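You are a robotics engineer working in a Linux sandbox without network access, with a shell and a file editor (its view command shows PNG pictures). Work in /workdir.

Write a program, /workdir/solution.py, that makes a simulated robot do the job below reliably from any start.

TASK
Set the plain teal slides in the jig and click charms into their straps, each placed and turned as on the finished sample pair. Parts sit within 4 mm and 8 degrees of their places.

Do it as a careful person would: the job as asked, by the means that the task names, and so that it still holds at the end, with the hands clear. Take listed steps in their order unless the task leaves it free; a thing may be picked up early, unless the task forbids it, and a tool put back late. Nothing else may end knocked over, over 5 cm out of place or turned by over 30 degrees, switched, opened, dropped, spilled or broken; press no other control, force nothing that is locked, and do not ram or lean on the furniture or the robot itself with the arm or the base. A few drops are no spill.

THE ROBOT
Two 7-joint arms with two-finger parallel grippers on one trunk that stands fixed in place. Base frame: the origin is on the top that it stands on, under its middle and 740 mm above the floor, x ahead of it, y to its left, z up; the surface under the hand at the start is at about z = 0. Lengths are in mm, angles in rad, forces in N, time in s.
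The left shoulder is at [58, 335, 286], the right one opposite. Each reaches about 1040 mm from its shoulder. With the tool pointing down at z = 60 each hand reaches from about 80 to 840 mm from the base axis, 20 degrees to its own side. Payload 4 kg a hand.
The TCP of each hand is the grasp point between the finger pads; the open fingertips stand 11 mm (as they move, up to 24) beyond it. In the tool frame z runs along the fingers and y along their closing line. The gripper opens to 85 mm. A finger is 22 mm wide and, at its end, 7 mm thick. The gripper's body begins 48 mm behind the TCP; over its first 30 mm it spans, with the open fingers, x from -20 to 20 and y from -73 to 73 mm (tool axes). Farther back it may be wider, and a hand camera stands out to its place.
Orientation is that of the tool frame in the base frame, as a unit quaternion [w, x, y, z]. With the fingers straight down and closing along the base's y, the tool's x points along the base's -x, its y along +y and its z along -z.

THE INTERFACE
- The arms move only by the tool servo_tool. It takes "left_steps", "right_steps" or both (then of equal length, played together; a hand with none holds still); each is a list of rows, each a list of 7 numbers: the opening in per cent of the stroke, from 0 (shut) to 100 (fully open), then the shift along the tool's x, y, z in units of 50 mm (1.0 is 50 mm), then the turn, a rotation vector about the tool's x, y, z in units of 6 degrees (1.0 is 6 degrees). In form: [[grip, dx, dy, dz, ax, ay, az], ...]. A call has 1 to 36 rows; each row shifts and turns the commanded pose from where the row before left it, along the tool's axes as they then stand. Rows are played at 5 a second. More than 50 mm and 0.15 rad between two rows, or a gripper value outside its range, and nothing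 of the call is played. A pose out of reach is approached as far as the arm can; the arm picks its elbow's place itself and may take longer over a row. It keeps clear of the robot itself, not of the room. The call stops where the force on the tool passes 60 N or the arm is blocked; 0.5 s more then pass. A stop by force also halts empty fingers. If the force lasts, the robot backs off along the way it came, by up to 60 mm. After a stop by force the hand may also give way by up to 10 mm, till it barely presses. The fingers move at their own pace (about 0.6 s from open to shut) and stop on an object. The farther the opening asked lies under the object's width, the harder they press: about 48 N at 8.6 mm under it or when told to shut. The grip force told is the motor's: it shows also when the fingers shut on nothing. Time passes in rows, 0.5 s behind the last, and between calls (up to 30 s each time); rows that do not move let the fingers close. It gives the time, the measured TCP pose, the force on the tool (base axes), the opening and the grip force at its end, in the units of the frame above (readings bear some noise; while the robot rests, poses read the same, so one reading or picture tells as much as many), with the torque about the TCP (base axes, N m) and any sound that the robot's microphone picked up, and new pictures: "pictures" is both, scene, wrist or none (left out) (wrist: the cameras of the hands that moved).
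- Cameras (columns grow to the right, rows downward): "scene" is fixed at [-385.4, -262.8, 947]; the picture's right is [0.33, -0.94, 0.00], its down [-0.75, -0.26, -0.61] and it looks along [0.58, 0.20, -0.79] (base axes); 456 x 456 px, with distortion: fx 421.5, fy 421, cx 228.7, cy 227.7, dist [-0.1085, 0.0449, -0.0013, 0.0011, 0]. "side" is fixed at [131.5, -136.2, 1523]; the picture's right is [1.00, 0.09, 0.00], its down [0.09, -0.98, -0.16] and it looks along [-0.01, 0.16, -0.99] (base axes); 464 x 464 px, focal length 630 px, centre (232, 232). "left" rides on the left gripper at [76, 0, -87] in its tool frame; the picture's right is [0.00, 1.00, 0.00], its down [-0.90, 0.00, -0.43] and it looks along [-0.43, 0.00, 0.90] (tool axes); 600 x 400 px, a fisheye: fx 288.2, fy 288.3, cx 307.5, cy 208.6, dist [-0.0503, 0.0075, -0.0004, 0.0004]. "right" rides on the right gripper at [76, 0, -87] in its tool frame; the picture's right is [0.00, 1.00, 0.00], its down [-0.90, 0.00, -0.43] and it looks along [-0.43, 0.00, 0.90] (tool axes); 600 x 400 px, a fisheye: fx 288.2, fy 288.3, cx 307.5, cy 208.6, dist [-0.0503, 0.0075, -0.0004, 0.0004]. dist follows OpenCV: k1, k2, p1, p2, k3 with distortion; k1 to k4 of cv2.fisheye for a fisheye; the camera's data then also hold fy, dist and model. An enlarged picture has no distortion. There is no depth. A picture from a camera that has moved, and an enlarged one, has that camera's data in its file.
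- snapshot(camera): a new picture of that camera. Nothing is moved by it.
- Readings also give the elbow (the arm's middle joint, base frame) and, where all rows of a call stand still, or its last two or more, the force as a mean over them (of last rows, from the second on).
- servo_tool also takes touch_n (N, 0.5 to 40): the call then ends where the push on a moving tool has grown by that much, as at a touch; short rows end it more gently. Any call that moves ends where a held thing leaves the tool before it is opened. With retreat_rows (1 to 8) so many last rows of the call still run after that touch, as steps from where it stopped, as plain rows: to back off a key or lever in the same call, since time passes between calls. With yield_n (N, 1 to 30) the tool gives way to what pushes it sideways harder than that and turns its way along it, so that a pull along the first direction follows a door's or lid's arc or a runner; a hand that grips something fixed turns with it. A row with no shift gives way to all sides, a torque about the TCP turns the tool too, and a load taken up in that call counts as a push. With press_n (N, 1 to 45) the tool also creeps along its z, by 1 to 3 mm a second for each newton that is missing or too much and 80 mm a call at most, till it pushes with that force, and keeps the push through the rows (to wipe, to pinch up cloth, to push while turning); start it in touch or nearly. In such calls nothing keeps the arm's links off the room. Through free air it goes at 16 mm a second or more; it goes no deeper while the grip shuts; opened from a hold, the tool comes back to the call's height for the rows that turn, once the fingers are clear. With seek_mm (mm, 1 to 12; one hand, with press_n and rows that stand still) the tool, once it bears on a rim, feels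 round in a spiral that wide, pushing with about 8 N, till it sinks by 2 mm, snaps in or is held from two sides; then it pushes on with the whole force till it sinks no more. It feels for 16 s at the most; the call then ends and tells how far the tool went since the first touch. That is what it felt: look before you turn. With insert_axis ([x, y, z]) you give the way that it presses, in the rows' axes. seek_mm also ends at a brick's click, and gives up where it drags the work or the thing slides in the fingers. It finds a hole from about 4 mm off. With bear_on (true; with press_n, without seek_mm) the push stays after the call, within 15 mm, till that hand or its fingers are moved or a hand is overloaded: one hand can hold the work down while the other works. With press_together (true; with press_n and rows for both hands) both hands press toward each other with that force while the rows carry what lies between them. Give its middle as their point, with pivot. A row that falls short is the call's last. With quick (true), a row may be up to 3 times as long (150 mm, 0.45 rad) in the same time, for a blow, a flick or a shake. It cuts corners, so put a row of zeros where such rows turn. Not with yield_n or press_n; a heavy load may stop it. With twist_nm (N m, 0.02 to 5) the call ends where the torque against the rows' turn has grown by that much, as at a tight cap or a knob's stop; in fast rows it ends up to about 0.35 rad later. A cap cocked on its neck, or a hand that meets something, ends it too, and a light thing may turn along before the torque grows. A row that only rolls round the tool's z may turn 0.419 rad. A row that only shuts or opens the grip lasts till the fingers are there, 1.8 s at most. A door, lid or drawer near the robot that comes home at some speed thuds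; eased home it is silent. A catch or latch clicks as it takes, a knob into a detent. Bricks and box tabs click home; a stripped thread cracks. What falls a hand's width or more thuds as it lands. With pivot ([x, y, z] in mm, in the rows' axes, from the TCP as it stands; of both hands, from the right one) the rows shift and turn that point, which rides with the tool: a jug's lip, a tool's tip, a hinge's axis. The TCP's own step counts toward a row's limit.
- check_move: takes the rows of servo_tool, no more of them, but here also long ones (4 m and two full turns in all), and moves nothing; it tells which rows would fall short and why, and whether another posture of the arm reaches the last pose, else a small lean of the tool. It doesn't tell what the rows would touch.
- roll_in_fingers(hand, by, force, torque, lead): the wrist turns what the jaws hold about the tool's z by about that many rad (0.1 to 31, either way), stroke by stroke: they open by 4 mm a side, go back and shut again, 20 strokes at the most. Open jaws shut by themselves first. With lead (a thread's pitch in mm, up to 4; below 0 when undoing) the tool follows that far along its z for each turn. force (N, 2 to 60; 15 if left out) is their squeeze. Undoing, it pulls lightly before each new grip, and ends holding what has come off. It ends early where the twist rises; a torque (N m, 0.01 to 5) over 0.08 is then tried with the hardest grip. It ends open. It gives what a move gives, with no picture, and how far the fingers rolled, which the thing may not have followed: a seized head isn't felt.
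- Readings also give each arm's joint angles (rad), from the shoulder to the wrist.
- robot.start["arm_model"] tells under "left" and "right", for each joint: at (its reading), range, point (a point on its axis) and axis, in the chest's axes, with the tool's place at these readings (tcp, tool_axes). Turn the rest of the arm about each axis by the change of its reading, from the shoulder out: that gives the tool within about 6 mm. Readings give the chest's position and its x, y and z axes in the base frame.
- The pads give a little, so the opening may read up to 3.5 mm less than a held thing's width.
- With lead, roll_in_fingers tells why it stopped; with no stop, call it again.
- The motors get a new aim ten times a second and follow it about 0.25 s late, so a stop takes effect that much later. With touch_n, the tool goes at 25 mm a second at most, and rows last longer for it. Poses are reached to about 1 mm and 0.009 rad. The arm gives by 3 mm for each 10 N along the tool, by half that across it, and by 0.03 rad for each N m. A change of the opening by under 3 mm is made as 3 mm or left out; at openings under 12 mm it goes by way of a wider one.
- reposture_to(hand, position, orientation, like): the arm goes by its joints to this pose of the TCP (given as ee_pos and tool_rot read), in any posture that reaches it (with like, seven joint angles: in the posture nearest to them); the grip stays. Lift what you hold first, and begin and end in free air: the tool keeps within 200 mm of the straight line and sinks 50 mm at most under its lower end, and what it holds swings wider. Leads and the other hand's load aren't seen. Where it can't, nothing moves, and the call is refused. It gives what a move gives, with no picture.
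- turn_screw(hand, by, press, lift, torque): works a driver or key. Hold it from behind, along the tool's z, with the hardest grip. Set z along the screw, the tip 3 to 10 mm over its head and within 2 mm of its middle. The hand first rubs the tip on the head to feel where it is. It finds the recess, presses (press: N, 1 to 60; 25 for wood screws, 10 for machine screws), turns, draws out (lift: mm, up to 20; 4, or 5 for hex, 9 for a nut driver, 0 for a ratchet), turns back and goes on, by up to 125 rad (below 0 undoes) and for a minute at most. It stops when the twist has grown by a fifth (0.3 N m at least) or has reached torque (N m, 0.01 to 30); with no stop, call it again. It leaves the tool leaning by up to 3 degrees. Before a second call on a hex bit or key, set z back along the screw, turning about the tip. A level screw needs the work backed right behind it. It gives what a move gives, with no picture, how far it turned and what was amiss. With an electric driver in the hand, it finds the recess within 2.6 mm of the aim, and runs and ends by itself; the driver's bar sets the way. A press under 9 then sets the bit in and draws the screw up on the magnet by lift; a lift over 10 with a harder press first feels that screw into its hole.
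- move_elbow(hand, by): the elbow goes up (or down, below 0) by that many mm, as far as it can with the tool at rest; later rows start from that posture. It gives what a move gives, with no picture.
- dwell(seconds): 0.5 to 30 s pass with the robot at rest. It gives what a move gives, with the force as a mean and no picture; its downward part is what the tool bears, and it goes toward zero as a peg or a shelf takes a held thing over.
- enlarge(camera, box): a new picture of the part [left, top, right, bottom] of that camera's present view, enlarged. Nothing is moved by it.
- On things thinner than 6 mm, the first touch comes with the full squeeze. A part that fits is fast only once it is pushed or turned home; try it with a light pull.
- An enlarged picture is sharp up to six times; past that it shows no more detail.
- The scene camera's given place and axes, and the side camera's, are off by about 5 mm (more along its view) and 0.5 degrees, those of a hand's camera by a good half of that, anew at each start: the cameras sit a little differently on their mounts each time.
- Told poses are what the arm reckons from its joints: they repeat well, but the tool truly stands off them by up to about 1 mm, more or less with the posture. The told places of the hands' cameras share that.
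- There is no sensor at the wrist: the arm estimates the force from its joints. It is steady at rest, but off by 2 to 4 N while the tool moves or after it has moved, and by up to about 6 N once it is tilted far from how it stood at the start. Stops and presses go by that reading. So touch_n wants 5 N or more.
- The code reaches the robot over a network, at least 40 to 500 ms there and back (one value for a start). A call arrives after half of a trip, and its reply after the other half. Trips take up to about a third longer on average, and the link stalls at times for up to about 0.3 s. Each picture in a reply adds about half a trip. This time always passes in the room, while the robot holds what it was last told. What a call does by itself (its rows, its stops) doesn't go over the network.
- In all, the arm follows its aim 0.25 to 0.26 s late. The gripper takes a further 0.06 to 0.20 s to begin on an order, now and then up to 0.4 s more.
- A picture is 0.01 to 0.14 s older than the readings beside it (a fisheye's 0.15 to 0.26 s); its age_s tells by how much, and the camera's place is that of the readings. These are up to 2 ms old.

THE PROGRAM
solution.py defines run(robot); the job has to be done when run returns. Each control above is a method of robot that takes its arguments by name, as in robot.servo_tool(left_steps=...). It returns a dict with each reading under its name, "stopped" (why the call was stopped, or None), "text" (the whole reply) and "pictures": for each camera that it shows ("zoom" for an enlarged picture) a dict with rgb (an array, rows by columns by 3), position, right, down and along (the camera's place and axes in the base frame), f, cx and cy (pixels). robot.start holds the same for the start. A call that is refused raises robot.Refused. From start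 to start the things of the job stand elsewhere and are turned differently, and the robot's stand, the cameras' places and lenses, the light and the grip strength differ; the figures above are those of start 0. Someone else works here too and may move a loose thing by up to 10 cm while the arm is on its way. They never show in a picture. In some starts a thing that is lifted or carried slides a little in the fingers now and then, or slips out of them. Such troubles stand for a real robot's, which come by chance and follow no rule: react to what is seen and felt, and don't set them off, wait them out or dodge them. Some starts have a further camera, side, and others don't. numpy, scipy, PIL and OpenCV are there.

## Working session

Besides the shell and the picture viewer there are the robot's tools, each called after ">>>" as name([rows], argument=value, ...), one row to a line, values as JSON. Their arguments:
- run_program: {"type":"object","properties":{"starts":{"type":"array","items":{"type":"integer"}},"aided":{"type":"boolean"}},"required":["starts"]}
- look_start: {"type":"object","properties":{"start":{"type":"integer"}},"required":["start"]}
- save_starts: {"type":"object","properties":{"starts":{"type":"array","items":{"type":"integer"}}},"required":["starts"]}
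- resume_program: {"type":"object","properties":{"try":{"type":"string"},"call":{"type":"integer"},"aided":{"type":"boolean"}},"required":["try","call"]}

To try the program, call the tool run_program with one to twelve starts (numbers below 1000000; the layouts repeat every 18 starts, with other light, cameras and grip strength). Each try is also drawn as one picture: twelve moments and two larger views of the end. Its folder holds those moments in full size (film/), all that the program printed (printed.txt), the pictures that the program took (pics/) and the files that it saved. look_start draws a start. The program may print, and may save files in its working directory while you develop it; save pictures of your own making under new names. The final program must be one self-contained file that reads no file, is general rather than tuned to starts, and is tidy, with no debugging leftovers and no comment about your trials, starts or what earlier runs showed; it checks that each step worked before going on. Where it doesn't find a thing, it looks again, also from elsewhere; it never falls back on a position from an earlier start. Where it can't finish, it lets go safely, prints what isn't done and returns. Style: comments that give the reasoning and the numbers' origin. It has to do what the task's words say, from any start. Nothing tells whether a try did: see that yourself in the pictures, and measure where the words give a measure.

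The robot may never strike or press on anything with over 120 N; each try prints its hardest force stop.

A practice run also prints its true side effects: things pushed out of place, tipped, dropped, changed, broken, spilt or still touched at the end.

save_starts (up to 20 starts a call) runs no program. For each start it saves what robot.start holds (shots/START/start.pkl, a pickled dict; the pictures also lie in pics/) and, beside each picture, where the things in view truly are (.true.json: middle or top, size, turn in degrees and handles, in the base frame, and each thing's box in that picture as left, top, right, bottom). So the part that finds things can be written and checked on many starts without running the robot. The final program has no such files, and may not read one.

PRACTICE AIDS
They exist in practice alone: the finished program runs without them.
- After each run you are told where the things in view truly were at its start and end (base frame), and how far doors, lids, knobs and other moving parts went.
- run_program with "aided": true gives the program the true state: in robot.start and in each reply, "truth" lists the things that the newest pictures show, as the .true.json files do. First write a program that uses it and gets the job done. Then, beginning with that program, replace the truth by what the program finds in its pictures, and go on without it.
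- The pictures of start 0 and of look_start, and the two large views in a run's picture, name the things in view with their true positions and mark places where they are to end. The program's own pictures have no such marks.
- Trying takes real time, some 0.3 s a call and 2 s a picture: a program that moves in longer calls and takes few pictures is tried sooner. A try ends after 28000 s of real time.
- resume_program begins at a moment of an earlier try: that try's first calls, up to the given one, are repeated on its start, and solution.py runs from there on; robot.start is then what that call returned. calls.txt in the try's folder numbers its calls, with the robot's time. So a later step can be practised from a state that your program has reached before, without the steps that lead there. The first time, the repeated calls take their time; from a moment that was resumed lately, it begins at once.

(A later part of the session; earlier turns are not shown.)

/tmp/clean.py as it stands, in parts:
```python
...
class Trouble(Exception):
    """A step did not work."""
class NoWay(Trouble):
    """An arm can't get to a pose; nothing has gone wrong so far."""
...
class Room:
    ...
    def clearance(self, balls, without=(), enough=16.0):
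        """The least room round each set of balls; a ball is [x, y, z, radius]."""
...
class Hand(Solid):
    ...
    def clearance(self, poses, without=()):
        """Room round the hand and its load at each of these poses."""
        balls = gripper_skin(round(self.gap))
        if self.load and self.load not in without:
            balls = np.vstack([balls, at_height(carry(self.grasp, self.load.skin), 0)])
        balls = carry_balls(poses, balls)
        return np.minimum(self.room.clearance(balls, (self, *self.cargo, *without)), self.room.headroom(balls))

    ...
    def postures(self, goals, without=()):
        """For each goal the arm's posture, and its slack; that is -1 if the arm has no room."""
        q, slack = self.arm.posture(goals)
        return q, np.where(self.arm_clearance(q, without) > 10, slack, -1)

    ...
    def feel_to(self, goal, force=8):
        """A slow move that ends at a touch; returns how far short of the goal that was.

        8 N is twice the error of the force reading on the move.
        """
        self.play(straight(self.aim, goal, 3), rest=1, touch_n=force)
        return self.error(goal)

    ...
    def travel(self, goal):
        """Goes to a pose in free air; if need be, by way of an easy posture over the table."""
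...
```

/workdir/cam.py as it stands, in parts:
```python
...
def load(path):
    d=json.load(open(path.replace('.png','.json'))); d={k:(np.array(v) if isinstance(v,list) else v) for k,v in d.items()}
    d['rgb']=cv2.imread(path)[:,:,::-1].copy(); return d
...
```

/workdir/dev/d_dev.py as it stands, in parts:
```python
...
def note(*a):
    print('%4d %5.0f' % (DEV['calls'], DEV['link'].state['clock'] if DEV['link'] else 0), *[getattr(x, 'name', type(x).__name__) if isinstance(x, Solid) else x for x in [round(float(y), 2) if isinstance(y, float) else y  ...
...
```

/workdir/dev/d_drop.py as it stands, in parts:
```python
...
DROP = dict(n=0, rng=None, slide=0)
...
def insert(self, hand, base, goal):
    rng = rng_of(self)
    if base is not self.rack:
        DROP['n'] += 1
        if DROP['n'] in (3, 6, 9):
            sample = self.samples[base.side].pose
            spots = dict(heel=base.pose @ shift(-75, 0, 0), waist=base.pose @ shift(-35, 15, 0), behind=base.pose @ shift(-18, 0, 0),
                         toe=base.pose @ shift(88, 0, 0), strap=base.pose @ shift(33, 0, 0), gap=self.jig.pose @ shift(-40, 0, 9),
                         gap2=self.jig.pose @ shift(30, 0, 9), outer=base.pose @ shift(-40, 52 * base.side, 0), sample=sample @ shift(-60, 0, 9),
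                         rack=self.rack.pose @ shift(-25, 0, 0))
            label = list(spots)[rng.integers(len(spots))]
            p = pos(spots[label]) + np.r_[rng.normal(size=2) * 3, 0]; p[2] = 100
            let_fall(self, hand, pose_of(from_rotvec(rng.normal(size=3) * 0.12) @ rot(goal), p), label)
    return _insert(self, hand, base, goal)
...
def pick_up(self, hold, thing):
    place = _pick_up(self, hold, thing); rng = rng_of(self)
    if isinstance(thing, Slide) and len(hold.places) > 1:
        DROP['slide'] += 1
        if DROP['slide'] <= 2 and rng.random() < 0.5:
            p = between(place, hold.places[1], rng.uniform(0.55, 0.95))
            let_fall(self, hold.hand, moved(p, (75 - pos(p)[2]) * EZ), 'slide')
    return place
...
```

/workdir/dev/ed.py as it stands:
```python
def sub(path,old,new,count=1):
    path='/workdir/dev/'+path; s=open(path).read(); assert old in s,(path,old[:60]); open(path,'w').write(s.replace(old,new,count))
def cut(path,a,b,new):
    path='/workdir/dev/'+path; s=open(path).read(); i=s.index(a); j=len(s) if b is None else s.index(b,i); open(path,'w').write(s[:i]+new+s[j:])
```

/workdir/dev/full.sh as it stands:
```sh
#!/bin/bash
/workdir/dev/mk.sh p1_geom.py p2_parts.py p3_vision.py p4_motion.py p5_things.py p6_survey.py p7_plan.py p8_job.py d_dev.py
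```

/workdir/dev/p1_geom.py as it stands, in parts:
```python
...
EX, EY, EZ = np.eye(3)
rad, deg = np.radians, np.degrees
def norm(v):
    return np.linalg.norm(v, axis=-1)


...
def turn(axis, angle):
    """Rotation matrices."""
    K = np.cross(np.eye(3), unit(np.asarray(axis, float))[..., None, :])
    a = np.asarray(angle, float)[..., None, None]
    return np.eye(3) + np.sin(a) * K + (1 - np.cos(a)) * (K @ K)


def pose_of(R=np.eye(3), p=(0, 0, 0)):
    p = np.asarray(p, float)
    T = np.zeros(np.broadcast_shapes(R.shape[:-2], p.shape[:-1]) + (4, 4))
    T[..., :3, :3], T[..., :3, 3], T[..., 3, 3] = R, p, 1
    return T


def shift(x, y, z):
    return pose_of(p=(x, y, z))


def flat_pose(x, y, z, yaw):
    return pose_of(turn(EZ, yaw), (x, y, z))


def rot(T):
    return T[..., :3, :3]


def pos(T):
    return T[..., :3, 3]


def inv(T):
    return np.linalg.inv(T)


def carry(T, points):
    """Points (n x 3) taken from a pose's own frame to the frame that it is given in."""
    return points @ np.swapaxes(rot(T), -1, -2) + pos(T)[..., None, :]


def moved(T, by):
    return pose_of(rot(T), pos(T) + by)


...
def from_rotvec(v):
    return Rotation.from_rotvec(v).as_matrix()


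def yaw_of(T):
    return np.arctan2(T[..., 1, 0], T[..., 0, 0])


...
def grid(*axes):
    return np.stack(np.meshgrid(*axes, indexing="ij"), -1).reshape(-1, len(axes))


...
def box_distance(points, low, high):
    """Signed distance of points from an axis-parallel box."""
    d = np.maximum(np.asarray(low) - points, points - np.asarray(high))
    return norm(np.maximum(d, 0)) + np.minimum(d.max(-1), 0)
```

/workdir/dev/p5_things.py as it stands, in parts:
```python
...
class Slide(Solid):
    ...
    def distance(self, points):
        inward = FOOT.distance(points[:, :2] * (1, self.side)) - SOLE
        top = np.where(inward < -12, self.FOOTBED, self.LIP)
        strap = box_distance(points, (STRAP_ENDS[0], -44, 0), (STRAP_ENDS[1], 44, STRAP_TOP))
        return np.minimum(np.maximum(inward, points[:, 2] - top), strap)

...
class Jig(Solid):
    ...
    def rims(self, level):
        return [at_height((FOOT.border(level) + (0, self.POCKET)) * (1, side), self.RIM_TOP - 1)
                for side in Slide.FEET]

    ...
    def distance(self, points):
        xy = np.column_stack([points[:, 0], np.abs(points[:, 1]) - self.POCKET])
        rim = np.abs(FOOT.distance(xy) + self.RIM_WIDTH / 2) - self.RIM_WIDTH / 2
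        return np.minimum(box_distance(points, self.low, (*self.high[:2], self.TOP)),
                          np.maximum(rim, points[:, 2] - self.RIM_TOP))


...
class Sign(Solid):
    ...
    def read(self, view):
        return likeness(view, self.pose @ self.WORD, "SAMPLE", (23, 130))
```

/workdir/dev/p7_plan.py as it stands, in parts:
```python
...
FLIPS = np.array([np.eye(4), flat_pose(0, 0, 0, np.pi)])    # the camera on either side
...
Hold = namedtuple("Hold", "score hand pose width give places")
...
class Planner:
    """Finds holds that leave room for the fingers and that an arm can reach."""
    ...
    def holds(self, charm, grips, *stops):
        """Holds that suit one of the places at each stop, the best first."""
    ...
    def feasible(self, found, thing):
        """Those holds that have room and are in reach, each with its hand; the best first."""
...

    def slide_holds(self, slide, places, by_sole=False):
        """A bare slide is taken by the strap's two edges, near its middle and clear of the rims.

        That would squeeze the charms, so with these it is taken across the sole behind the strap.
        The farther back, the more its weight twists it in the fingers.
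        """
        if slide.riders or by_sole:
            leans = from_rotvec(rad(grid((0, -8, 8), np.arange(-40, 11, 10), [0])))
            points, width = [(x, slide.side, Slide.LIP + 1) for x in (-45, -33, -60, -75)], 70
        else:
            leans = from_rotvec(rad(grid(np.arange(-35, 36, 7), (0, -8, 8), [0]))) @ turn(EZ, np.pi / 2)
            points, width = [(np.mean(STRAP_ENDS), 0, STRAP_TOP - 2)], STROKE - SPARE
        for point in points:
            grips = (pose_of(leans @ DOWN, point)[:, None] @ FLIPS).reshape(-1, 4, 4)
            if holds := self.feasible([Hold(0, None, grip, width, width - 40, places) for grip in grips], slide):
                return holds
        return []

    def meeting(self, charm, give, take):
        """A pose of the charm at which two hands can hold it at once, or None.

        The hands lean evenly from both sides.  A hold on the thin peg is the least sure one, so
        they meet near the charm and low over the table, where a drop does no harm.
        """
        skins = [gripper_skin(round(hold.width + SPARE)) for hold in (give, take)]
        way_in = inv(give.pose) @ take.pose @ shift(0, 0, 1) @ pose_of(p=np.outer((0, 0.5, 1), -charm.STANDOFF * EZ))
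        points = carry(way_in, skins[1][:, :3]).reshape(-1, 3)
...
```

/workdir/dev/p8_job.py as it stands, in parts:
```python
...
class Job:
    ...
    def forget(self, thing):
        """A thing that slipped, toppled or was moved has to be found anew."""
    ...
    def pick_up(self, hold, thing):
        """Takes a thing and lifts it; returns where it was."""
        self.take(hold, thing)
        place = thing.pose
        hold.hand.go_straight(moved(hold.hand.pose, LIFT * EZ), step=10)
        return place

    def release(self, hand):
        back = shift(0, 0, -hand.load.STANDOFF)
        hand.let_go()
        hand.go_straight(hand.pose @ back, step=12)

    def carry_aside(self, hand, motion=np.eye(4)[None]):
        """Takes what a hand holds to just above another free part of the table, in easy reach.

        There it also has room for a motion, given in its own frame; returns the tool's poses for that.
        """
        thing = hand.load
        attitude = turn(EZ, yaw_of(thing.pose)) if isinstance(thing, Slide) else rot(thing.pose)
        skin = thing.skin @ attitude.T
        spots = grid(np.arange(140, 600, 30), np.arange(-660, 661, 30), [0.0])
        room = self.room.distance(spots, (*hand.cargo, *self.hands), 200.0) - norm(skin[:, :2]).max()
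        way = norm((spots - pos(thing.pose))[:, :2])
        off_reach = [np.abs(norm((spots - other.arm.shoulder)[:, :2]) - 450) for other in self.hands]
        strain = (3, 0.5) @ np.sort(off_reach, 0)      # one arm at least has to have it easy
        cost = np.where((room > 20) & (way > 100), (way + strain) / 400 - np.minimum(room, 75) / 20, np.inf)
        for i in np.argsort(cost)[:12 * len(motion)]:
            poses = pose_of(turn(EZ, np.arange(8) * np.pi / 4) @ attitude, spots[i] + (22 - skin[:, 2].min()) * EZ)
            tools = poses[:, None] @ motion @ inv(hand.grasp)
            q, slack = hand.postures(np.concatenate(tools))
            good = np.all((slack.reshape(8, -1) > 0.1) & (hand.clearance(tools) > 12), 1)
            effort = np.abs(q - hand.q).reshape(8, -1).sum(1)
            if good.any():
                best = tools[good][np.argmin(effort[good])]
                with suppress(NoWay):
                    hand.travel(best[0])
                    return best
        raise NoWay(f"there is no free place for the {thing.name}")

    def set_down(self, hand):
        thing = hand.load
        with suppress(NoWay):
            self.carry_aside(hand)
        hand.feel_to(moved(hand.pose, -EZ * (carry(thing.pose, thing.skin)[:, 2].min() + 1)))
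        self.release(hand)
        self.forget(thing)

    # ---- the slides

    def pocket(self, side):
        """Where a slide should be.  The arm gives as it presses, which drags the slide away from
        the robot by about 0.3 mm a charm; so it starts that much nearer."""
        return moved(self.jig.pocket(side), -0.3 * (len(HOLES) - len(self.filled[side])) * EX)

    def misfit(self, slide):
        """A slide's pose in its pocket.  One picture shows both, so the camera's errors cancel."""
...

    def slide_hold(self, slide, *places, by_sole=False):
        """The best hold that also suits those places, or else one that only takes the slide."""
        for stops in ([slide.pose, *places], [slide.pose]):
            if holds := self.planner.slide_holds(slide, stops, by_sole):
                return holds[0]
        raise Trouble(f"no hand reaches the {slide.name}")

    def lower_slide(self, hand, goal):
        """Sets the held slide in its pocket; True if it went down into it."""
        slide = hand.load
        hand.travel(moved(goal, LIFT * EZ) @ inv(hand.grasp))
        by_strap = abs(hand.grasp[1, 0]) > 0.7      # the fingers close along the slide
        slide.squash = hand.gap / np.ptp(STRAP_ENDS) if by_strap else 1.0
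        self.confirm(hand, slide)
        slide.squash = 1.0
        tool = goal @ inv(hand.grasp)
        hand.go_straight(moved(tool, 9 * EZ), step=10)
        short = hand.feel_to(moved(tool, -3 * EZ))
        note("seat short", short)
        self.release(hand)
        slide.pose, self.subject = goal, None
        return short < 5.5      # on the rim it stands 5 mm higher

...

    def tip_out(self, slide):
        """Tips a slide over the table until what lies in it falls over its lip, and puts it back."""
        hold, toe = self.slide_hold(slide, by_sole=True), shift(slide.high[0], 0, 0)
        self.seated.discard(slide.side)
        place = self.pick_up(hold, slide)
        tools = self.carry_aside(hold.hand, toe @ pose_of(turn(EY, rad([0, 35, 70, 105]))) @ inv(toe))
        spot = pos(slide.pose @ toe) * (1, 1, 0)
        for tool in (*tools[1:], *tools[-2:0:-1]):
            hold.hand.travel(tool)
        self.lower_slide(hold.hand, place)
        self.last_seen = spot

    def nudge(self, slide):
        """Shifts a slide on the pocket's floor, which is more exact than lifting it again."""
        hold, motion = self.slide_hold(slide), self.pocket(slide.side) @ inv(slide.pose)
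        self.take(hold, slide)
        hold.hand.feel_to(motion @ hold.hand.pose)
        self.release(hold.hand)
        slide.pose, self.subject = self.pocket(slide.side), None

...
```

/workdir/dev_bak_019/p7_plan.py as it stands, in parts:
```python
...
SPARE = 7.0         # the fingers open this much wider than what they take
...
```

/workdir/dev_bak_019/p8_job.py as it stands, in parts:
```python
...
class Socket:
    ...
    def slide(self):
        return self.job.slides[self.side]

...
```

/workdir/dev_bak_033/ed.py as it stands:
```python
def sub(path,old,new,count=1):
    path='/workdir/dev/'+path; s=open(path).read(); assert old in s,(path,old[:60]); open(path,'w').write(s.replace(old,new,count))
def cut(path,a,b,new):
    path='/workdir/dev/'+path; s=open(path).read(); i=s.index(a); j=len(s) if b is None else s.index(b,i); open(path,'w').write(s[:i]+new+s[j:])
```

```bash
cd /workdir && cat > /tmp/e4.py <<'E'
exec(open('/workdir/dev/ed.py').read())
cut('p8_job.py','    def carry_aside(self','    # ---- the slides','''    def carry_aside(self, hand, poses, radius):
        """Takes what a hand holds to a free spot; returns the spot and the tool's poses there."""
        for spot, tools in islice(self.planner.free_spots(hand, poses, radius), 4):
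            with suppress(NoWay):
                hand.travel(tools[0])
                return spot, tools
        raise NoWay(f"there is no free place for the {hand.load.name}")

    def set_down(self, hand):
        """Lays what a hand holds on another part of the table; failing that, where it is."""
        thing = hand.load
        attitude = turn(EZ, yaw_of(thing.pose)) if isinstance(thing, Slide) else rot(thing.pose)
        skin = thing.skin @ attitude.T
        with suppress(NoWay):
            self.carry_aside(hand, pose_of(attitude[None], (20 - skin[:, 2].min()) * EZ), norm(skin[:, :2]).max())
        hand.feel_to(moved(hand.pose, -EZ * (carry(thing.pose, thing.skin)[:, 2].min() + 1)))
        self.release(hand)
        self.forget(thing)

''')
cut('p8_job.py','    def tip_out(self','    def nudge(self','''    def tip_out(self, slide):
        """Tips a slide, toes down, until what lies in it falls over its lip; then puts it back.

        The hand leans over the heel at first, so that it need not lean as far the other way.
        """
        hold = self.slide_hold(slide, lean=rad(-30))
        self.seated.discard(slide.side)
        place = self.pick_up(hold, slide)
        tilts = pose_of(turn(EY, rad([30, 65, 100])), 20 * EZ) @ shift(-slide.high[0], 0, 0)
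        self.last_seen, tools = self.carry_aside(hold.hand, tilts, 40)
        for tool in tools[[1, 2, 1]]:
            hold.hand.travel(tool)
        self.lower_slide(hold.hand, place)

''')
cut('p8_job.py','    def slide_hold(self','    def lower_slide(self','''    def slide_hold(self, slide, *places, lean=None):
        """The best hold that also suits those places, or else one that only takes the slide."""
        for stops in ([slide.pose, *places], [slide.pose]):
            if holds := self.planner.slide_holds(slide, stops, lean):
                return holds[0]
        raise Trouble(f"no hand reaches the {slide.name}")

''')
cut('p7_plan.py','    def slide_holds(self','    def meeting(self','''    def slide_holds(self, slide, places, lean=None):
        """A bare slide is taken by the strap's two edges, near its middle and clear of the rims.

        That would squeeze the charms and shut in what lies under the strap.  Then it is taken across
        the sole, as near the strap as there is room; a lean about the closing line may be asked for.
        """
        if slide.riders or lean:
            leans = from_rotvec(rad(grid((0, -8, 8), np.arange(-40, 11, 10), [0])))
            points, width = [(x, slide.side, Slide.LIP + 1) for x in (-45, -33, -60, -75)], 70
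        else:
            leans = from_rotvec(rad(grid(np.arange(-35, 36, 7), (0, -8, 8), [0]))) @ turn(EZ, np.pi / 2)
            points, width = [(np.mean(STRAP_ENDS), 0, STRAP_TOP - 2)], STROKE - SPARE
        for point in points:
            grips = (pose_of(leans @ DOWN, point)[:, None] @ FLIPS).reshape(-1, 4, 4)
            scores = -2 * np.abs(np.arcsin(-grips[:, 0, 2]) - lean) if lean else np.zeros(len(grips))
            found = [Hold(score, None, grip, width, width - 40, places) for score, grip in zip(scores, grips)]
            if holds := self.feasible(found, slide):
                return holds
        return []

    def free_spots(self, hand, poses, radius):
        """Other spots on the table that are free within a radius, those in easy reach of both arms first.

        poses are those that the hand's load is to take, about the spot and at any turn.  With each
        spot come the tool's poses.
        """
        spots = grid(np.arange(140, 600, 30), np.arange(-660, 661, 30), [0.0])
        room = np.minimum(self.room.distance(spots, (*hand.cargo, *self.hands), 200.0),
                          -box_distance(spots[:, :2], *self.room.found)) - radius
        way = norm((spots - pos(hand.load.pose))[:, :2])
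        off_reach = [np.abs(norm((spots - other.arm.shoulder)[:, :2]) - 450) for other in self.hands]
        strain = (3, 0.5) @ np.sort(off_reach, 0)      # one arm at least has to have it easy
        cost = np.where((room > 20) & (way > 100), (way + strain) / 400 - np.minimum(room, 75) / 20, np.inf)
        for spot in spots[np.argsort(cost)[:np.isfinite(cost).sum()]]:
            tools = flat_pose(*spot, np.arange(8) * np.pi / 4)[:, None] @ poses @ inv(hand.grasp)
            q, slack = hand.postures(np.concatenate(tools))
            tools, q = (x[np.all(slack.reshape(8, -1) > 0.1, 1)] for x in (tools, q.reshape(8, -1, 7)))
            for i in np.argsort(np.abs(q - hand.q).sum((1, 2))):
                if hand.clearance(tools[i]).min() > 12:
                    yield spot, tools[i]
                    break

''')
E
python /tmp/e4.py
(for k in 0 1 5 2; do python dev/sim3.py $k; done > /tmp/s3a.txt 2>&1 &) ; for k in 7 12 10 13; do python dev/sim3.py $k; done > /tmp/s3b.txt 2>&1; sleep 25; grep -hE '##|spot|put|Setback|Error|NOWAY' /tmp/s3a.txt /tmp/s3b.txt | cut -c1-150 | tr '\n' ' ' | sed 's/## tip/\n tip/g; s/####/\n####/g; s/  */ /g'
```

```text
 tip -1 0 ok 40 s, cpu 2 spot [500. 300. 0.] put [500. 360. -1.] ## out -1 0 ok 27 s, cpu 1 ## seat -1 0 ok 34 s, cpu 1 
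 tip 1 0 ok 53 s, cpu 3 spot [380. 240. 0.] put [320. 360. -1.] ## out 1 0 ok 24 s, cpu 1 ## seat 1 0 ok 47 s, cpu 1 NOWAY right q [ 1.33 0.77 0.16 1.36 0.6 0.75 -1.54] to [ 1.61 0.96 0. 1.55 1.44 1.23 -2.48] [418. 241. 171.] [325. 241. 166.] clear [16. 
 tip -1 1 ok 60 s, cpu 8 spot [380. 240. 0.] put [350. 360. -1.] ## out -1 1 ok 28 s, cpu 1 ## seat -1 1 ok 50 s, cpu 2 
 tip 1 1 ok 43 s, cpu 3 spot [380. 240. 0.] put [350. 360. -1.] ## out 1 1 ok 26 s, cpu 1 ## seat 1 1 ok 48 s, cpu 1 
#### layout 0 seed 0: clock 722 calls 373 cpu 38 {'check': 32, 'servo': 624, 'elbow': 38, 'look': 28} 
 tip -1 0 ok 46 s, cpu 3 spot [230. -90. 0.] put [308. 192. -1.] ## out -1 0 ok 21 s, cpu 1 ## seat -1 0 ok 7 s, cpu 0 
 tip 1 0 FAILED there is no free place for the left slide spot [308. 298. -0.] put [308. 298. -1.] ## out 1 0 ok 28 s, cpu 2 ## seat 1 0 ok 15 s, cpu 1 
 tip -1 1 ok 46 s, cpu 3 spot [230. -90. 0.] put [308. 192. -1.] ## out -1 1 ok 22 s, cpu 1 ## seat -1 1 ok 8 s, cpu 0 
 tip 1 1 FAILED there is no free place for the left slide spot [308. 298. -0.] put [308. 298. -1.] ## out 1 1 ok 29 s, cpu 2 ## seat 1 1 ok 15 s, cpu 1 
#### layout 1 seed 0: clock 515 calls 273 cpu 33 {'check': 26, 'servo': 456, 'look': 26, 'elbow': 7} 
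 tip -1 0 ok 56 s, cpu 3 spot [470. 150. 0.] put [500. 210. -1.] ## out -1 0 ok 25 s, cpu 1 ## seat -1 0 ok 34 s, cpu 2 
 tip 1 0 ok 54 s, cpu 3 spot [470. 150. 0.] put [500. 210. -1.] ## out 1 0 ok 23 s, cpu 1 ## seat 1 0 ok 33 s, cpu 2 
 tip -1 1 ok 55 s, cpu 4 spot [470. 150. 0.] put [500. 210. -1.] ## out -1 1 ok 27 s, cpu 1 ## seat -1 1 ok 37 s, cpu 2 
 tip 1 1 ok 53 s, cpu 3 spot [470. 150. 0.] put [500. 210. -1.] ## out 1 1 ok 24 s, cpu 1 ## seat 1 1 ok 37 s, cpu 1 
#### layout 5 seed 0: clock 714 calls 366 cpu 37 {'check': 30, 'servo': 614, 'look': 28, 'elbow': 42} 
 tip -1 0 FAILED there is no free place for the right slide spot [500. 450. -0.] put [500. 450. -1.] ## out -1 0 ok 25 s, cpu 1 ## seat -1 0 ok 34 s, cpu 1 
 tip 1 0 FAILED there is no free place for the left slide spot [500. 450. -0.] put [308. 198. -1.] ## out 1 0 ok 28 s, cpu 1 ## seat 1 0 ok 7 s, cpu 0 
 tip -1 1 FAILED there is no free place for the right slide spot [500. 450. -0.] put [308.9 92. -1. ] ## out -1 1 ok 29 s, cpu 1 ## seat -1 1 ok 9 s, cpu 0 
 tip 1 1 FAILED there is no free place for the left slide spot [500. 450. -0.] put [308.9 198. -1. ] ## out 1 1 ok 28 s, cpu 2 ## seat 1 1 ok 9 s, cpu 0 
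#### layout 2 seed 0: clock 655 calls 354 cpu 38 {'check': 29, 'servo': 576, 'look': 30, 'elbow': 20} 
 tip -1 0 ok 45 s, cpu 3 spot [230. -90. 0.] put [308. 192. -1.] ## out -1 0 ok 21 s, cpu 1 ## seat -1 0 ok 7 s, cpu 0 
 tip 1 0 FAILED there is no free place for the left slide spot [308. 298. -0.] put [308. 298. -1.] ## out 1 0 ok 28 s, cpu 2 ## seat 1 0 ok 14 s, cpu 1 
 tip -1 1 ok 46 s, cpu 3 spot [230. -90. 0.] put [308. 192. -1.] ## out -1 1 ok 22 s, cpu 1 ## seat -1 1 ok 8 s, cpu 0 
 tip 1 1 FAILED there is no free place for the left slide spot [308. 298. -0.] put [308. 298. -1.] ## out 1 1 ok 28 s, cpu 1 ## seat 1 1 ok 14 s, cpu 1 
#### layout 7 seed 0: clock 520 calls 278 cpu 31 {'check': 26, 'servo': 455, 'look': 26, 'elbow': 14} NOWAY left q [ 1.8 0.71 0.29 1.65 0.47 1.76 -2.55] to [ 1.65 0.94 0. 1.62 0.53 1.72 -2.83] [201. 62. 261.] [190. 52. 166.] clear [16. 1 NOWAY left q [ 1.71 0.64 0.28 1.45 0.27 1.76 -2.49] to [ 1.65 0.94 0. 1.62 0.53 1.72 -2.83] [175. 7. 260.] [190. 52. 166.] clear [16. 1 NOWAY left q [ 1.71 0.64 0.28 1.45 0.27 1.76 -2.49] to [ 1.65 0.94 0. 1.62 0.53 1.72 -2.83] [175. 7. 260.] [190. 52. 166.] clear [16. 1 NOWAY left q [ 1.7 0.64 0.27 1.45 0.27 1.76 -2.49] to [ 1.65 0.94 0. 1.62 0.53 1.72 -2.83] [175. 7. 260.] [190. 52. 166.] clear [16. 1 
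 tip -1 0 FAILED the left hand finds no way spot [200. 120. -0.] put [200. 120. -1.] ## out -1 0 ok 32 s, cpu 1 ## seat -1 0 ok 36 s, cpu 1 
 tip 1 0 ok 40 s, cpu 1 spot [230. 90. 0.] put [200. 120. -1.] ## out 1 0 ok 23 s, cpu 1 ## seat 1 0 ok 42 s, cpu 2 NOWAY left q [ 1.79 0.71 0.28 1.65 0.47 1.76 -2.55] to [ 1.65 0.94 0. 1.62 0.53 1.72 -2.83] [201. 62. 261.] [190. 52. 166.] clear [16. 1 NOWAY left q [ 1.7 0.64 0.27 1.45 0.28 1.76 -2.49] to [ 1.65 0.94 0. 1.62 0.53 1.72 -2.83] [175. 7. 260.] [190. 52. 166.] clear [16. 1 NOWAY left q [ 1.7 0.64 0.27 1.45 0.28 1.76 -2.49] to [ 1.65 0.94 0. 1.62 0.53 1.72 -2.83] [175. 7. 260.] [190. 52. 166.] clear [16. 1 NOWAY left q [ 1.7 0.64 0.26 1.45 0.28 1.76 -2.5 ] to [ 1.65 0.94 0. 1.62 0.53 1.72 -2.83] [175. 7. 260.] [190. 52. 166.] clear [16. 1 
 tip -1 1 FAILED the left hand finds no way spot [200. 120. -0.] put [200. 120. -1.] ## out -1 1 ok 24 s, cpu 1 ## seat -1 1 ok 36 s, cpu 1 
 tip 1 1 ok 36 s, cpu 1 spot [230. 90. 0.] put [200. 120. -1.] ## out 1 1 ok 25 s, cpu 1 ## seat 1 1 ok 42 s, cpu 2 
#### layout 12 seed 0: clock 844 calls 436 cpu 54 {'check': 38, 'servo': 740, 'look': 31, 'elbow': 35} 
 tip -1 0 ok 56 s, cpu 2 spot [500. 210. 0.] put [500. 270. -1.] ## out -1 0 ok 25 s, cpu 1 ## seat -1 0 ok 33 s, cpu 2 
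 tip 1 0 ok 54 s, cpu 2 spot [470. 180. 0.] put [500. 270. -1.] ## out 1 0 ok 23 s, cpu 1 ## seat 1 0 ok 32 s, cpu 1 
 tip -1 1 ok 55 s, cpu 2 spot [500. 210. 0.] put [500. 270. -1.] ## out -1 1 ok 28 s, cpu 1 ## seat -1 1 ok 37 s, cpu 2 
 tip 1 1 ok 54 s, cpu 2 spot [470. 180. 0.] put [500. 270. -1.] ## out 1 1 ok 25 s, cpu 1 ## seat 1 1 ok 36 s, cpu 1 
#### layout 10 seed 0: clock 731 calls 365 cpu 31 {'check': 29, 'servo': 609, 'elbow': 56, 'reposture': 10, 'look': 28} 
 tip -1 0 ok 62 s, cpu 3 spot [500. 240. 0.] put [500. 300. -1.] ## out -1 0 ok 25 s, cpu 1 ## seat -1 0 ok 33 s, cpu 1 NOWAY right q [ 0.87 1.2 0.14 0.41 -0.22 1.45 -0.77] to [ 1.18 0.79 -0. 1.31 0.73 0.79 -1.57] [528. 239. 122.] [448. 239. 171.] clear [16. NOWAY right q [ 1.41 0.81 0.42 1.33 0.3 0.68 -1.28] to [ 1.56 0.96 0. 1.56 1.48 1.2 -2.49] [448. 239. 171.] [355. 239. 166.] clear [16. NOWAY right q [ 1.77 0.81 0.41 1.51 1.05 1.13 -2.08] to [ 1.56 0.96 0. 1.56 1.48 1.2 -2.49] [367. 188. 260.] [355. 239. 166.] clear [16. 
 tip 1 0 ok 73 s, cpu 10 spot [410. 240. 0.] put [440. 300. -1.] ## out 1 0 ok 24 s, cpu 1 ## seat 1 0 ok 43 s, cpu 2 
 tip -1 1 ok 47 s, cpu 3 spot [500. 240. 0.] put [500. 300. -1.] ## out -1 1 ok 24 s, cpu 1 ## seat -1 1 ok 36 s, cpu 2 NOWAY right q [ 1.62 0.8 0.37 1.4 0.86 1.02 -1.82] to [ 1.56 0.96 0. 1.56 1.48 1.2 -2.49] [400. 202. 230.] [355. 239. 166.] clear [16. 
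 tip 1 1 ok 69 s, cpu 7 spot [410. 240. 0.] put [470. 300. -1.] ## out 1 1 ok 26 s, cpu 1 ## seat 1 1 ok 43 s, cpu 2 
#### layout 13 seed 0: clock 761 calls 380 cpu 46 {'check': 33, 'servo': 666, 'elbow': 34, 'look': 28} 
```

```bash
cd /workdir
python - <<'E'
exec(open('/workdir/dev/ed.py').read())
sub('d_drop.py',"if DROP['n'] in (3, 6, 9):","if DROP['n'] in (1, 6):")
sub('d_drop.py',"label = list(spots)[rng.integers(len(spots))]","label = ['gap', 'gap2', 'behind', 'toe', 'toe'][rng.integers(5)]")
sub('d_drop.py',"if DROP['slide'] <= 2 and rng.random() < 0.5:","if False:")
s=open('/workdir/dev/d_drop.py').read()
s+='''_tip_out = Job.tip_out
def tip_out(self, slide):
    note('TIP OUT', slide, len(slide.riders))
    _tip_out(self, slide); note('   tipped at', self.last_seen)
Job.tip_out = tip_out
'''
open('/workdir/dev/d_drop.py','w').write(s)
E
dev/mk.sh p1_geom.py p2_parts.py p3_vision.py p4_motion.py p5_things.py p6_survey.py p7_plan.py p8_job.py d_dev.py d_drop.py
```

```text
(no output)
```

>>> run_program(starts=[65,66,67,68,69,70,71,72,75,76], aided=true)

```text
start 65: the program ran to its end; ended at 3200 s after 1733 calls; force stops 0; side effects: none; picture: runs/036_start65/film.png
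truly, at the start (base frame, mm): plain teal left-foot slide middle [322.0, 338.0, 30.0], turned -68.0 degrees; plain teal right-foot slide middle [367.0, 161.0, 30.0], turned -90.0 degrees; star charm middle [444.0, -125.0, 8.0], turned 104.0 degrees; heart charm middle [101.0, -108.0, 8.0], turned 116.0 degrees; fish charm middle [483.0, -342.0, 7.0], turned -40.0 degrees; flower charm middle [472.0, -198.0, 9.0], turned 55.0 degrees; flower charm middle [393.0, -363.0, 9.0], turned -66.0 degrees; star charm middle [201.0, -323.0, 8.0], turned 92.0 degrees; heart charm middle [276.0, -184.0, 13.0], turned 3.0 degrees; fish charm middle [127.0, -48.0, 7.0], turned -87.0 degrees; sandal strap middle [485.0, -620.0, 35.0], turned -95.0 degrees; finished left-foot sample middle [575.0, -2.0, 38.0], turned -90.0 degrees; sample sign middle [584.0, -275.0, 46.0], turned -90.0 degrees; cloud charm middle [415.0, -286.0, 15.0], turned -150.0 degrees; left-foot massage sole middle [315.0, -545.0, 15.0], turned -92.0 degrees; finished right-foot sample middle [575.0, -108.0, 38.0], turned -90.0 degrees
truly, at the end (base frame, mm): plain teal left-foot slide middle [311.0, -1.0, 39.0], turned -89.0 degrees; plain teal right-foot slide middle [309.0, -110.0, 39.0], turned -90.0 degrees; star charm middle [435.0, -57.0, 12.0], turned 65.0 degrees; heart charm middle [358.0, 78.0, 7.0], turned 27.0 degrees; fish charm middle [323.0, -125.0, 70.0], turned -89.0 degrees; flower charm middle [359.0, -96.0, 71.0], turned 78.0 degrees; flower charm middle [344.0, -48.0, 20.0], turned -86.0 degrees; star charm middle [358.0, -125.0, 70.0], turned 55.0 degrees; heart charm middle [322.0, -96.0, 70.0], turned -80.0 degrees; fish charm middle [127.0, -48.0, 7.0], turned -87.0 degrees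; leaf charm middle [365.0, -235.0, 15.0], turned -75.0 degrees; charm rack middle [315.0, -260.0, 7.0], turned -90.0 degrees; finished right-foot sample middle [575.0, -108.0, 38.0], turned -90.0 degrees; cloud charm middle [415.0, -286.0, 15.0], turned -150.0 degrees; finished left-foot sample middle [578.0, -2.0, 38.0], turned -92.0 degrees; sample sign middle [584.0, -275.0, 46.0], turned -90.0 degrees
~~~~^^^^^^^^^^^^^^^^^^^^^^^^^^^^^^^^^^^^^^^^^^^^
  File "solution.py", line 1363, in look
    views.append(hand.inspect(point, radius, distance, [*others, *views]))
                 ~~~~~~~~~~~~^^^^^^^^^^^^^^^^^^^^^^^^^^^^^^^^^^^^^^^^^^^^
  File "solution.py", line 2396, in inspect
    try: v = _inspect(self, point, radius, distance, others)
             ~~~~~~~~^^^^^^^^^^^^^^^^^^^^^^^^^^^^^^^^^^^^^^^
  File "solution.py", line 1089, in inspect
    return self.look(point, radius)
           ~~~~~~~~~^^^^^^^^^^^^^^^
  File "solution.py", line 2392, in look
    v = _look(self, point, radius); keep(v, None, point); return v
  File "solution.py", line 1051, in look
    picture = self.enlarge(carry(inv(self.pose), point[None])[0], radius)
  File "solution.py", line 1047, in enlarge
    return self.link.call("enlarge", camera=self.name,
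           ~~~~~~~~~~~~~~^^^^^^^^^^^^^^^^^^^^^^^^^^^^^
                          box=[int(x) for x in box])["pictures"]["zoom"]
                          ^^^^^^^^^^^^^^^^^^^^^^^^^^
  File "solution.py", line 2383, in call
    if self.state['clock'] > LIMIT: raise RuntimeError('dev time limit')
                                    ^^^^^^^^^^^^^^^^^^^^^^^^^^^^^^^^^^^^
RuntimeError: dev time limit

During handling of the above exception, another exception occurred:

Traceback (most recent call last):
  File "solution.py", line 2423, in run
    try: _run(robot)
         ~~~~^^^^^^^
  File "solution.py", line 2367, in run
    hand.park()
    ~~~~~~~~~^^
  File "solution.py", line 1034, in park
    self.travel(self.arm.forward(posture[None])[0][0])
    ~~~~~~~~~~~^^^^^^^^^^^^^^^^^^^^^^^^^^^^^^^^^^^^^^^
  File "solution.py", line 1001, in travel
    if self.head_for(goal):
       ~~~~~~~~~~~~~^^^^^^
  File "solution.py", line 985, in head_for
    if (path := self.leg(goal)) is None:
                ~~~~~~~~^^^^^^
  File "solution.py", line 911, in leg
    if len(postures) == len(path) and self.allowed(path):
                                      ~~~~~~~~~~~~^^^^^^
  File "solution.py", line 884, in allowed
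    return "fall short" not in self.link.call("check_move", **{f"{self.name}_steps": rows})["text"]
                               ~~~~~~~~~~~~~~^^^^^^^^^^^^^^^^^^^^^^^^^^^^^^^^^^^^^^^^^^^^^^
  File "solution.py", line 2383, in call
    if self.state['clock'] > LIMIT: raise RuntimeError('dev time limit')
                                    ^^^^^^^^^^^^^^^^^^^^^^^^^^^^^^^^^^^^
RuntimeError: dev time limit

1735  3200 real 7161 cpu 1251

start 66: the program ran to its end; ended at 3206 s after 1702 calls; force stops 0; side effects: none; picture: runs/036_start66/film.png
truly, at the start (base frame, mm): plain teal left-foot slide middle [296.0, 173.0, 30.0], turned -90.0 degrees; plain teal right-foot slide middle [284.0, 38.0, 30.0], turned 83.0 degrees; star charm middle [78.0, -191.0, 9.0], turned -73.0 degrees; heart charm middle [15.0, -250.0, 8.0], turned 178.0 degrees; fish charm middle [121.0, -122.0, 7.0], turned 2.0 degrees; flower charm middle [235.0, -288.0, 9.0], turned 121.0 degrees; flower charm middle [438.0, -352.0, 9.0], turned 111.0 degrees; star charm middle [54.0, -438.0, 9.0], turned 158.0 degrees; heart charm middle [228.0, -479.0, 11.0], turned 68.0 degrees; fish charm middle [453.0, -478.0, 7.0], turned 79.0 degrees; left-foot massage sole middle [265.0, -645.0, 15.0], turned -92.0 degrees; cloud charm middle [365.0, -386.0, 15.0], turned -150.0 degrees; sandal strap middle [435.0, -720.0, 35.0], turned -95.0 degrees; finished left-foot sample middle [525.0, -102.0, 38.0], turned -90.0 degrees; leaf charm middle [315.0, -335.0, 15.0], turned -75.0 degrees; finished right-foot sample middle [525.0, -208.0, 38.0], turned -90.0 degrees
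truly, at the end (base frame, mm): plain teal left-foot slide middle [262.0, -100.0, 46.0], turned -90.0 degrees; plain teal right-foot slide middle [195.0, 113.0, 30.0], turned 139.0 degrees; star charm middle [78.0, -191.0, 9.0], turned -73.0 degrees; heart charm middle [197.0, 93.0, 62.0], turned 136.0 degrees; fish charm middle [336.0, -135.0, 16.0], turned -120.0 degrees; flower charm middle [173.0, 66.0, 62.0], turned 84.0 degrees; flower charm middle [243.0, -178.0, 20.0], turned 9.0 degrees; star charm middle [54.0, -438.0, 9.0], turned 158.0 degrees; heart charm middle [250.0, -160.0, 20.0], turned 23.0 degrees; fish charm middle [453.0, -478.0, 7.0], turned 79.0 degrees; finished right-foot sample middle [525.0, -208.0, 38.0], turned -90.0 degrees; sample sign middle [534.0, -375.0, 46.0], turned -90.0 degrees; finished left-foot sample middle [525.0, -102.0, 38.0], turned -90.0 degrees; cloud charm middle [365.0, -386.0, 15.0], turned -150.0 degrees
.TILES[tile], 200, 450, taken))
                 ~~~~~~~~~^^^^^^^^^^^^^^^^^^^^^^^^^^^^^^^^^^^
  File "solution.py", line 1369, in scan
    view, = self.look(point, radius, distance, others=others)
            ~~~~~~~~~^^^^^^^^^^^^^^^^^^^^^^^^^^^^^^^^^^^^^^^^
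  File "solution.py", line 1363, in look
    views.append(hand.inspect(point, radius, distance, [*others, *views]))
                 ~~~~~~~~~~~~^^^^^^^^^^^^^^^^^^^^^^^^^^^^^^^^^^^^^^^^^^^^
  File "solution.py", line 2396, in inspect
    try: v = _inspect(self, point, radius, distance, others)
             ~~~~~~~~^^^^^^^^^^^^^^^^^^^^^^^^^^^^^^^^^^^^^^^
  File "solution.py", line 1089, in inspect
    return self.look(point, radius)
           ~~~~~~~~~^^^^^^^^^^^^^^^
  File "solution.py", line 2392, in look
    v = _look(self, point, radius); keep(v, None, point); return v
  File "solution.py", line 1051, in look
    picture = self.enlarge(carry(inv(self.pose), point[None])[0], radius)
  File "solution.py", line 1047, in enlarge
    return self.link.call("enlarge", camera=self.name,
           ~~~~~~~~~~~~~~^^^^^^^^^^^^^^^^^^^^^^^^^^^^^
                          box=[int(x) for x in box])["pictures"]["zoom"]
                          ^^^^^^^^^^^^^^^^^^^^^^^^^^
  File "solution.py", line 2383, in call
    if self.state['clock'] > LIMIT: raise RuntimeError('dev time limit')
                                    ^^^^^^^^^^^^^^^^^^^^^^^^^^^^^^^^^^^^
RuntimeError: dev time limit

During handling of the above exception, another exception occurred:

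Traceback (most recent call last):
  File "solution.py", line 2423, in run
    try: _run(robot)
         ~~~~^^^^^^^
  File "solution.py", line 2365, in run
    job.recover()
    ~~~~~~~~~~~^^
  File "solution.py", line 2298, in recover
    hand.let_go()
    ~~~~~~~~~~~^^
  File "solution.py", line 972, in let_go
    self.set_opening(max(self.width, self.gap) + SPARE)
    ~~~~~~~~~~~~~~~~^^^^^^^^^^^^^^^^^^^^^^^^^^^^^^^^^^^
  File "solution.py", line 967, in set_opening
    if self.play(self.aim[None], rest=3):
       ~~~~~~~~~^^^^^^^^^^^^^^^^^^^^^^^^
  File "solution.py", line 931, in play
    stopped = self.link.call("servo_tool", **steps, **options)["stopped"]
              ~~~~~~~~~~~~~~^^^^^^^^^^^^^^^^^^^^^^^^^^^^^^^^^^
  File "solution.py", line 2383, in call
    if self.state['clock'] > LIMIT: raise RuntimeError('dev time limit')
                                    ^^^^^^^^^^^^^^^^^^^^^^^^^^^^^^^^^^^^
RuntimeError: dev time limit

1704  3206 real 6218 cpu 752

start 67: the program ran to its end; ended at 2654 s after 1324 calls; force stops 0; side effects: none; picture: runs/036_start67/film.png
truly, at the start (base frame, mm): plain teal left-foot slide middle [242.0, 385.0, 30.0], turned 92.0 degrees; plain teal right-foot slide middle [222.0, 215.0, 30.0], turned -90.0 degrees; star charm middle [61.0, -241.0, 9.0], turned -117.0 degrees; heart charm middle [285.0, -139.0, 8.0], turned -147.0 degrees; fish charm middle [234.0, -335.0, 7.0], turned -34.0 degrees; flower charm middle [437.0, -197.0, 9.0], turned -132.0 degrees; flower charm middle [101.0, 54.0, 9.0], turned 19.0 degrees; star charm middle [318.0, -289.0, 9.0], turned 93.0 degrees; heart charm middle [58.0, -90.0, 8.0], turned 74.0 degrees; fish charm middle [51.0, -167.0, 7.0], turned 61.0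 degrees; cloud charm middle [365.0, -236.0, 15.0], turned -150.0 degrees; leaf charm middle [315.0, -185.0, 15.0], turned -75.0 degrees; sample sign middle [534.0, -225.0, 46.0], turned -90.0 degrees; charm rack middle [265.0, -210.0, 7.0], turned -90.0 degrees; finished left-foot sample middle [525.0, 48.0, 38.0], turned -90.0 degrees; finished right-foot sample middle [525.0, -58.0, 38.0], turned -90.0 degrees
truly, at the end (base frame, mm): plain teal left-foot slide middle [259.0, 47.0, 39.0], turned -89.0 degrees; plain teal right-foot slide middle [260.0, -58.0, 39.0], turned -90.0 degrees; star charm middle [310.0, -72.0, 70.0], turned -19.0 degrees; heart charm middle [288.0, -2.0, 21.0], turned -40.0 degrees; fish charm middle [273.0, 62.0, 70.0], turned -89.0 degrees; flower charm middle [274.0, 33.0, 70.0], turned -89.0 degrees; flower charm middle [310.0, -43.0, 70.0], turned -31.0 degrees; star charm middle [309.0, 62.0, 70.0], turned 127.0 degrees; heart charm middle [273.0, -43.0, 70.0], turned -90.0 degrees; fish charm middle [274.0, -73.0, 70.0], turned -91.0 degrees
ect failed left [288.4  -3.   20. ] 32 the left hand finds no place to look from
1247  2499 inspect failed right [288.4  -3.   20. ] 32 the right hand finds no place to look from
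1250  2506 inspect left [690   0   0] 200
1253  2510 inspect left [400 600   0] 200
1259  2521 charm heart [ 632. -100.   10.] 0.0
1263  2537 inspect left [110 300   0] 200
1266  2544 inspect left [690 600   0] 200
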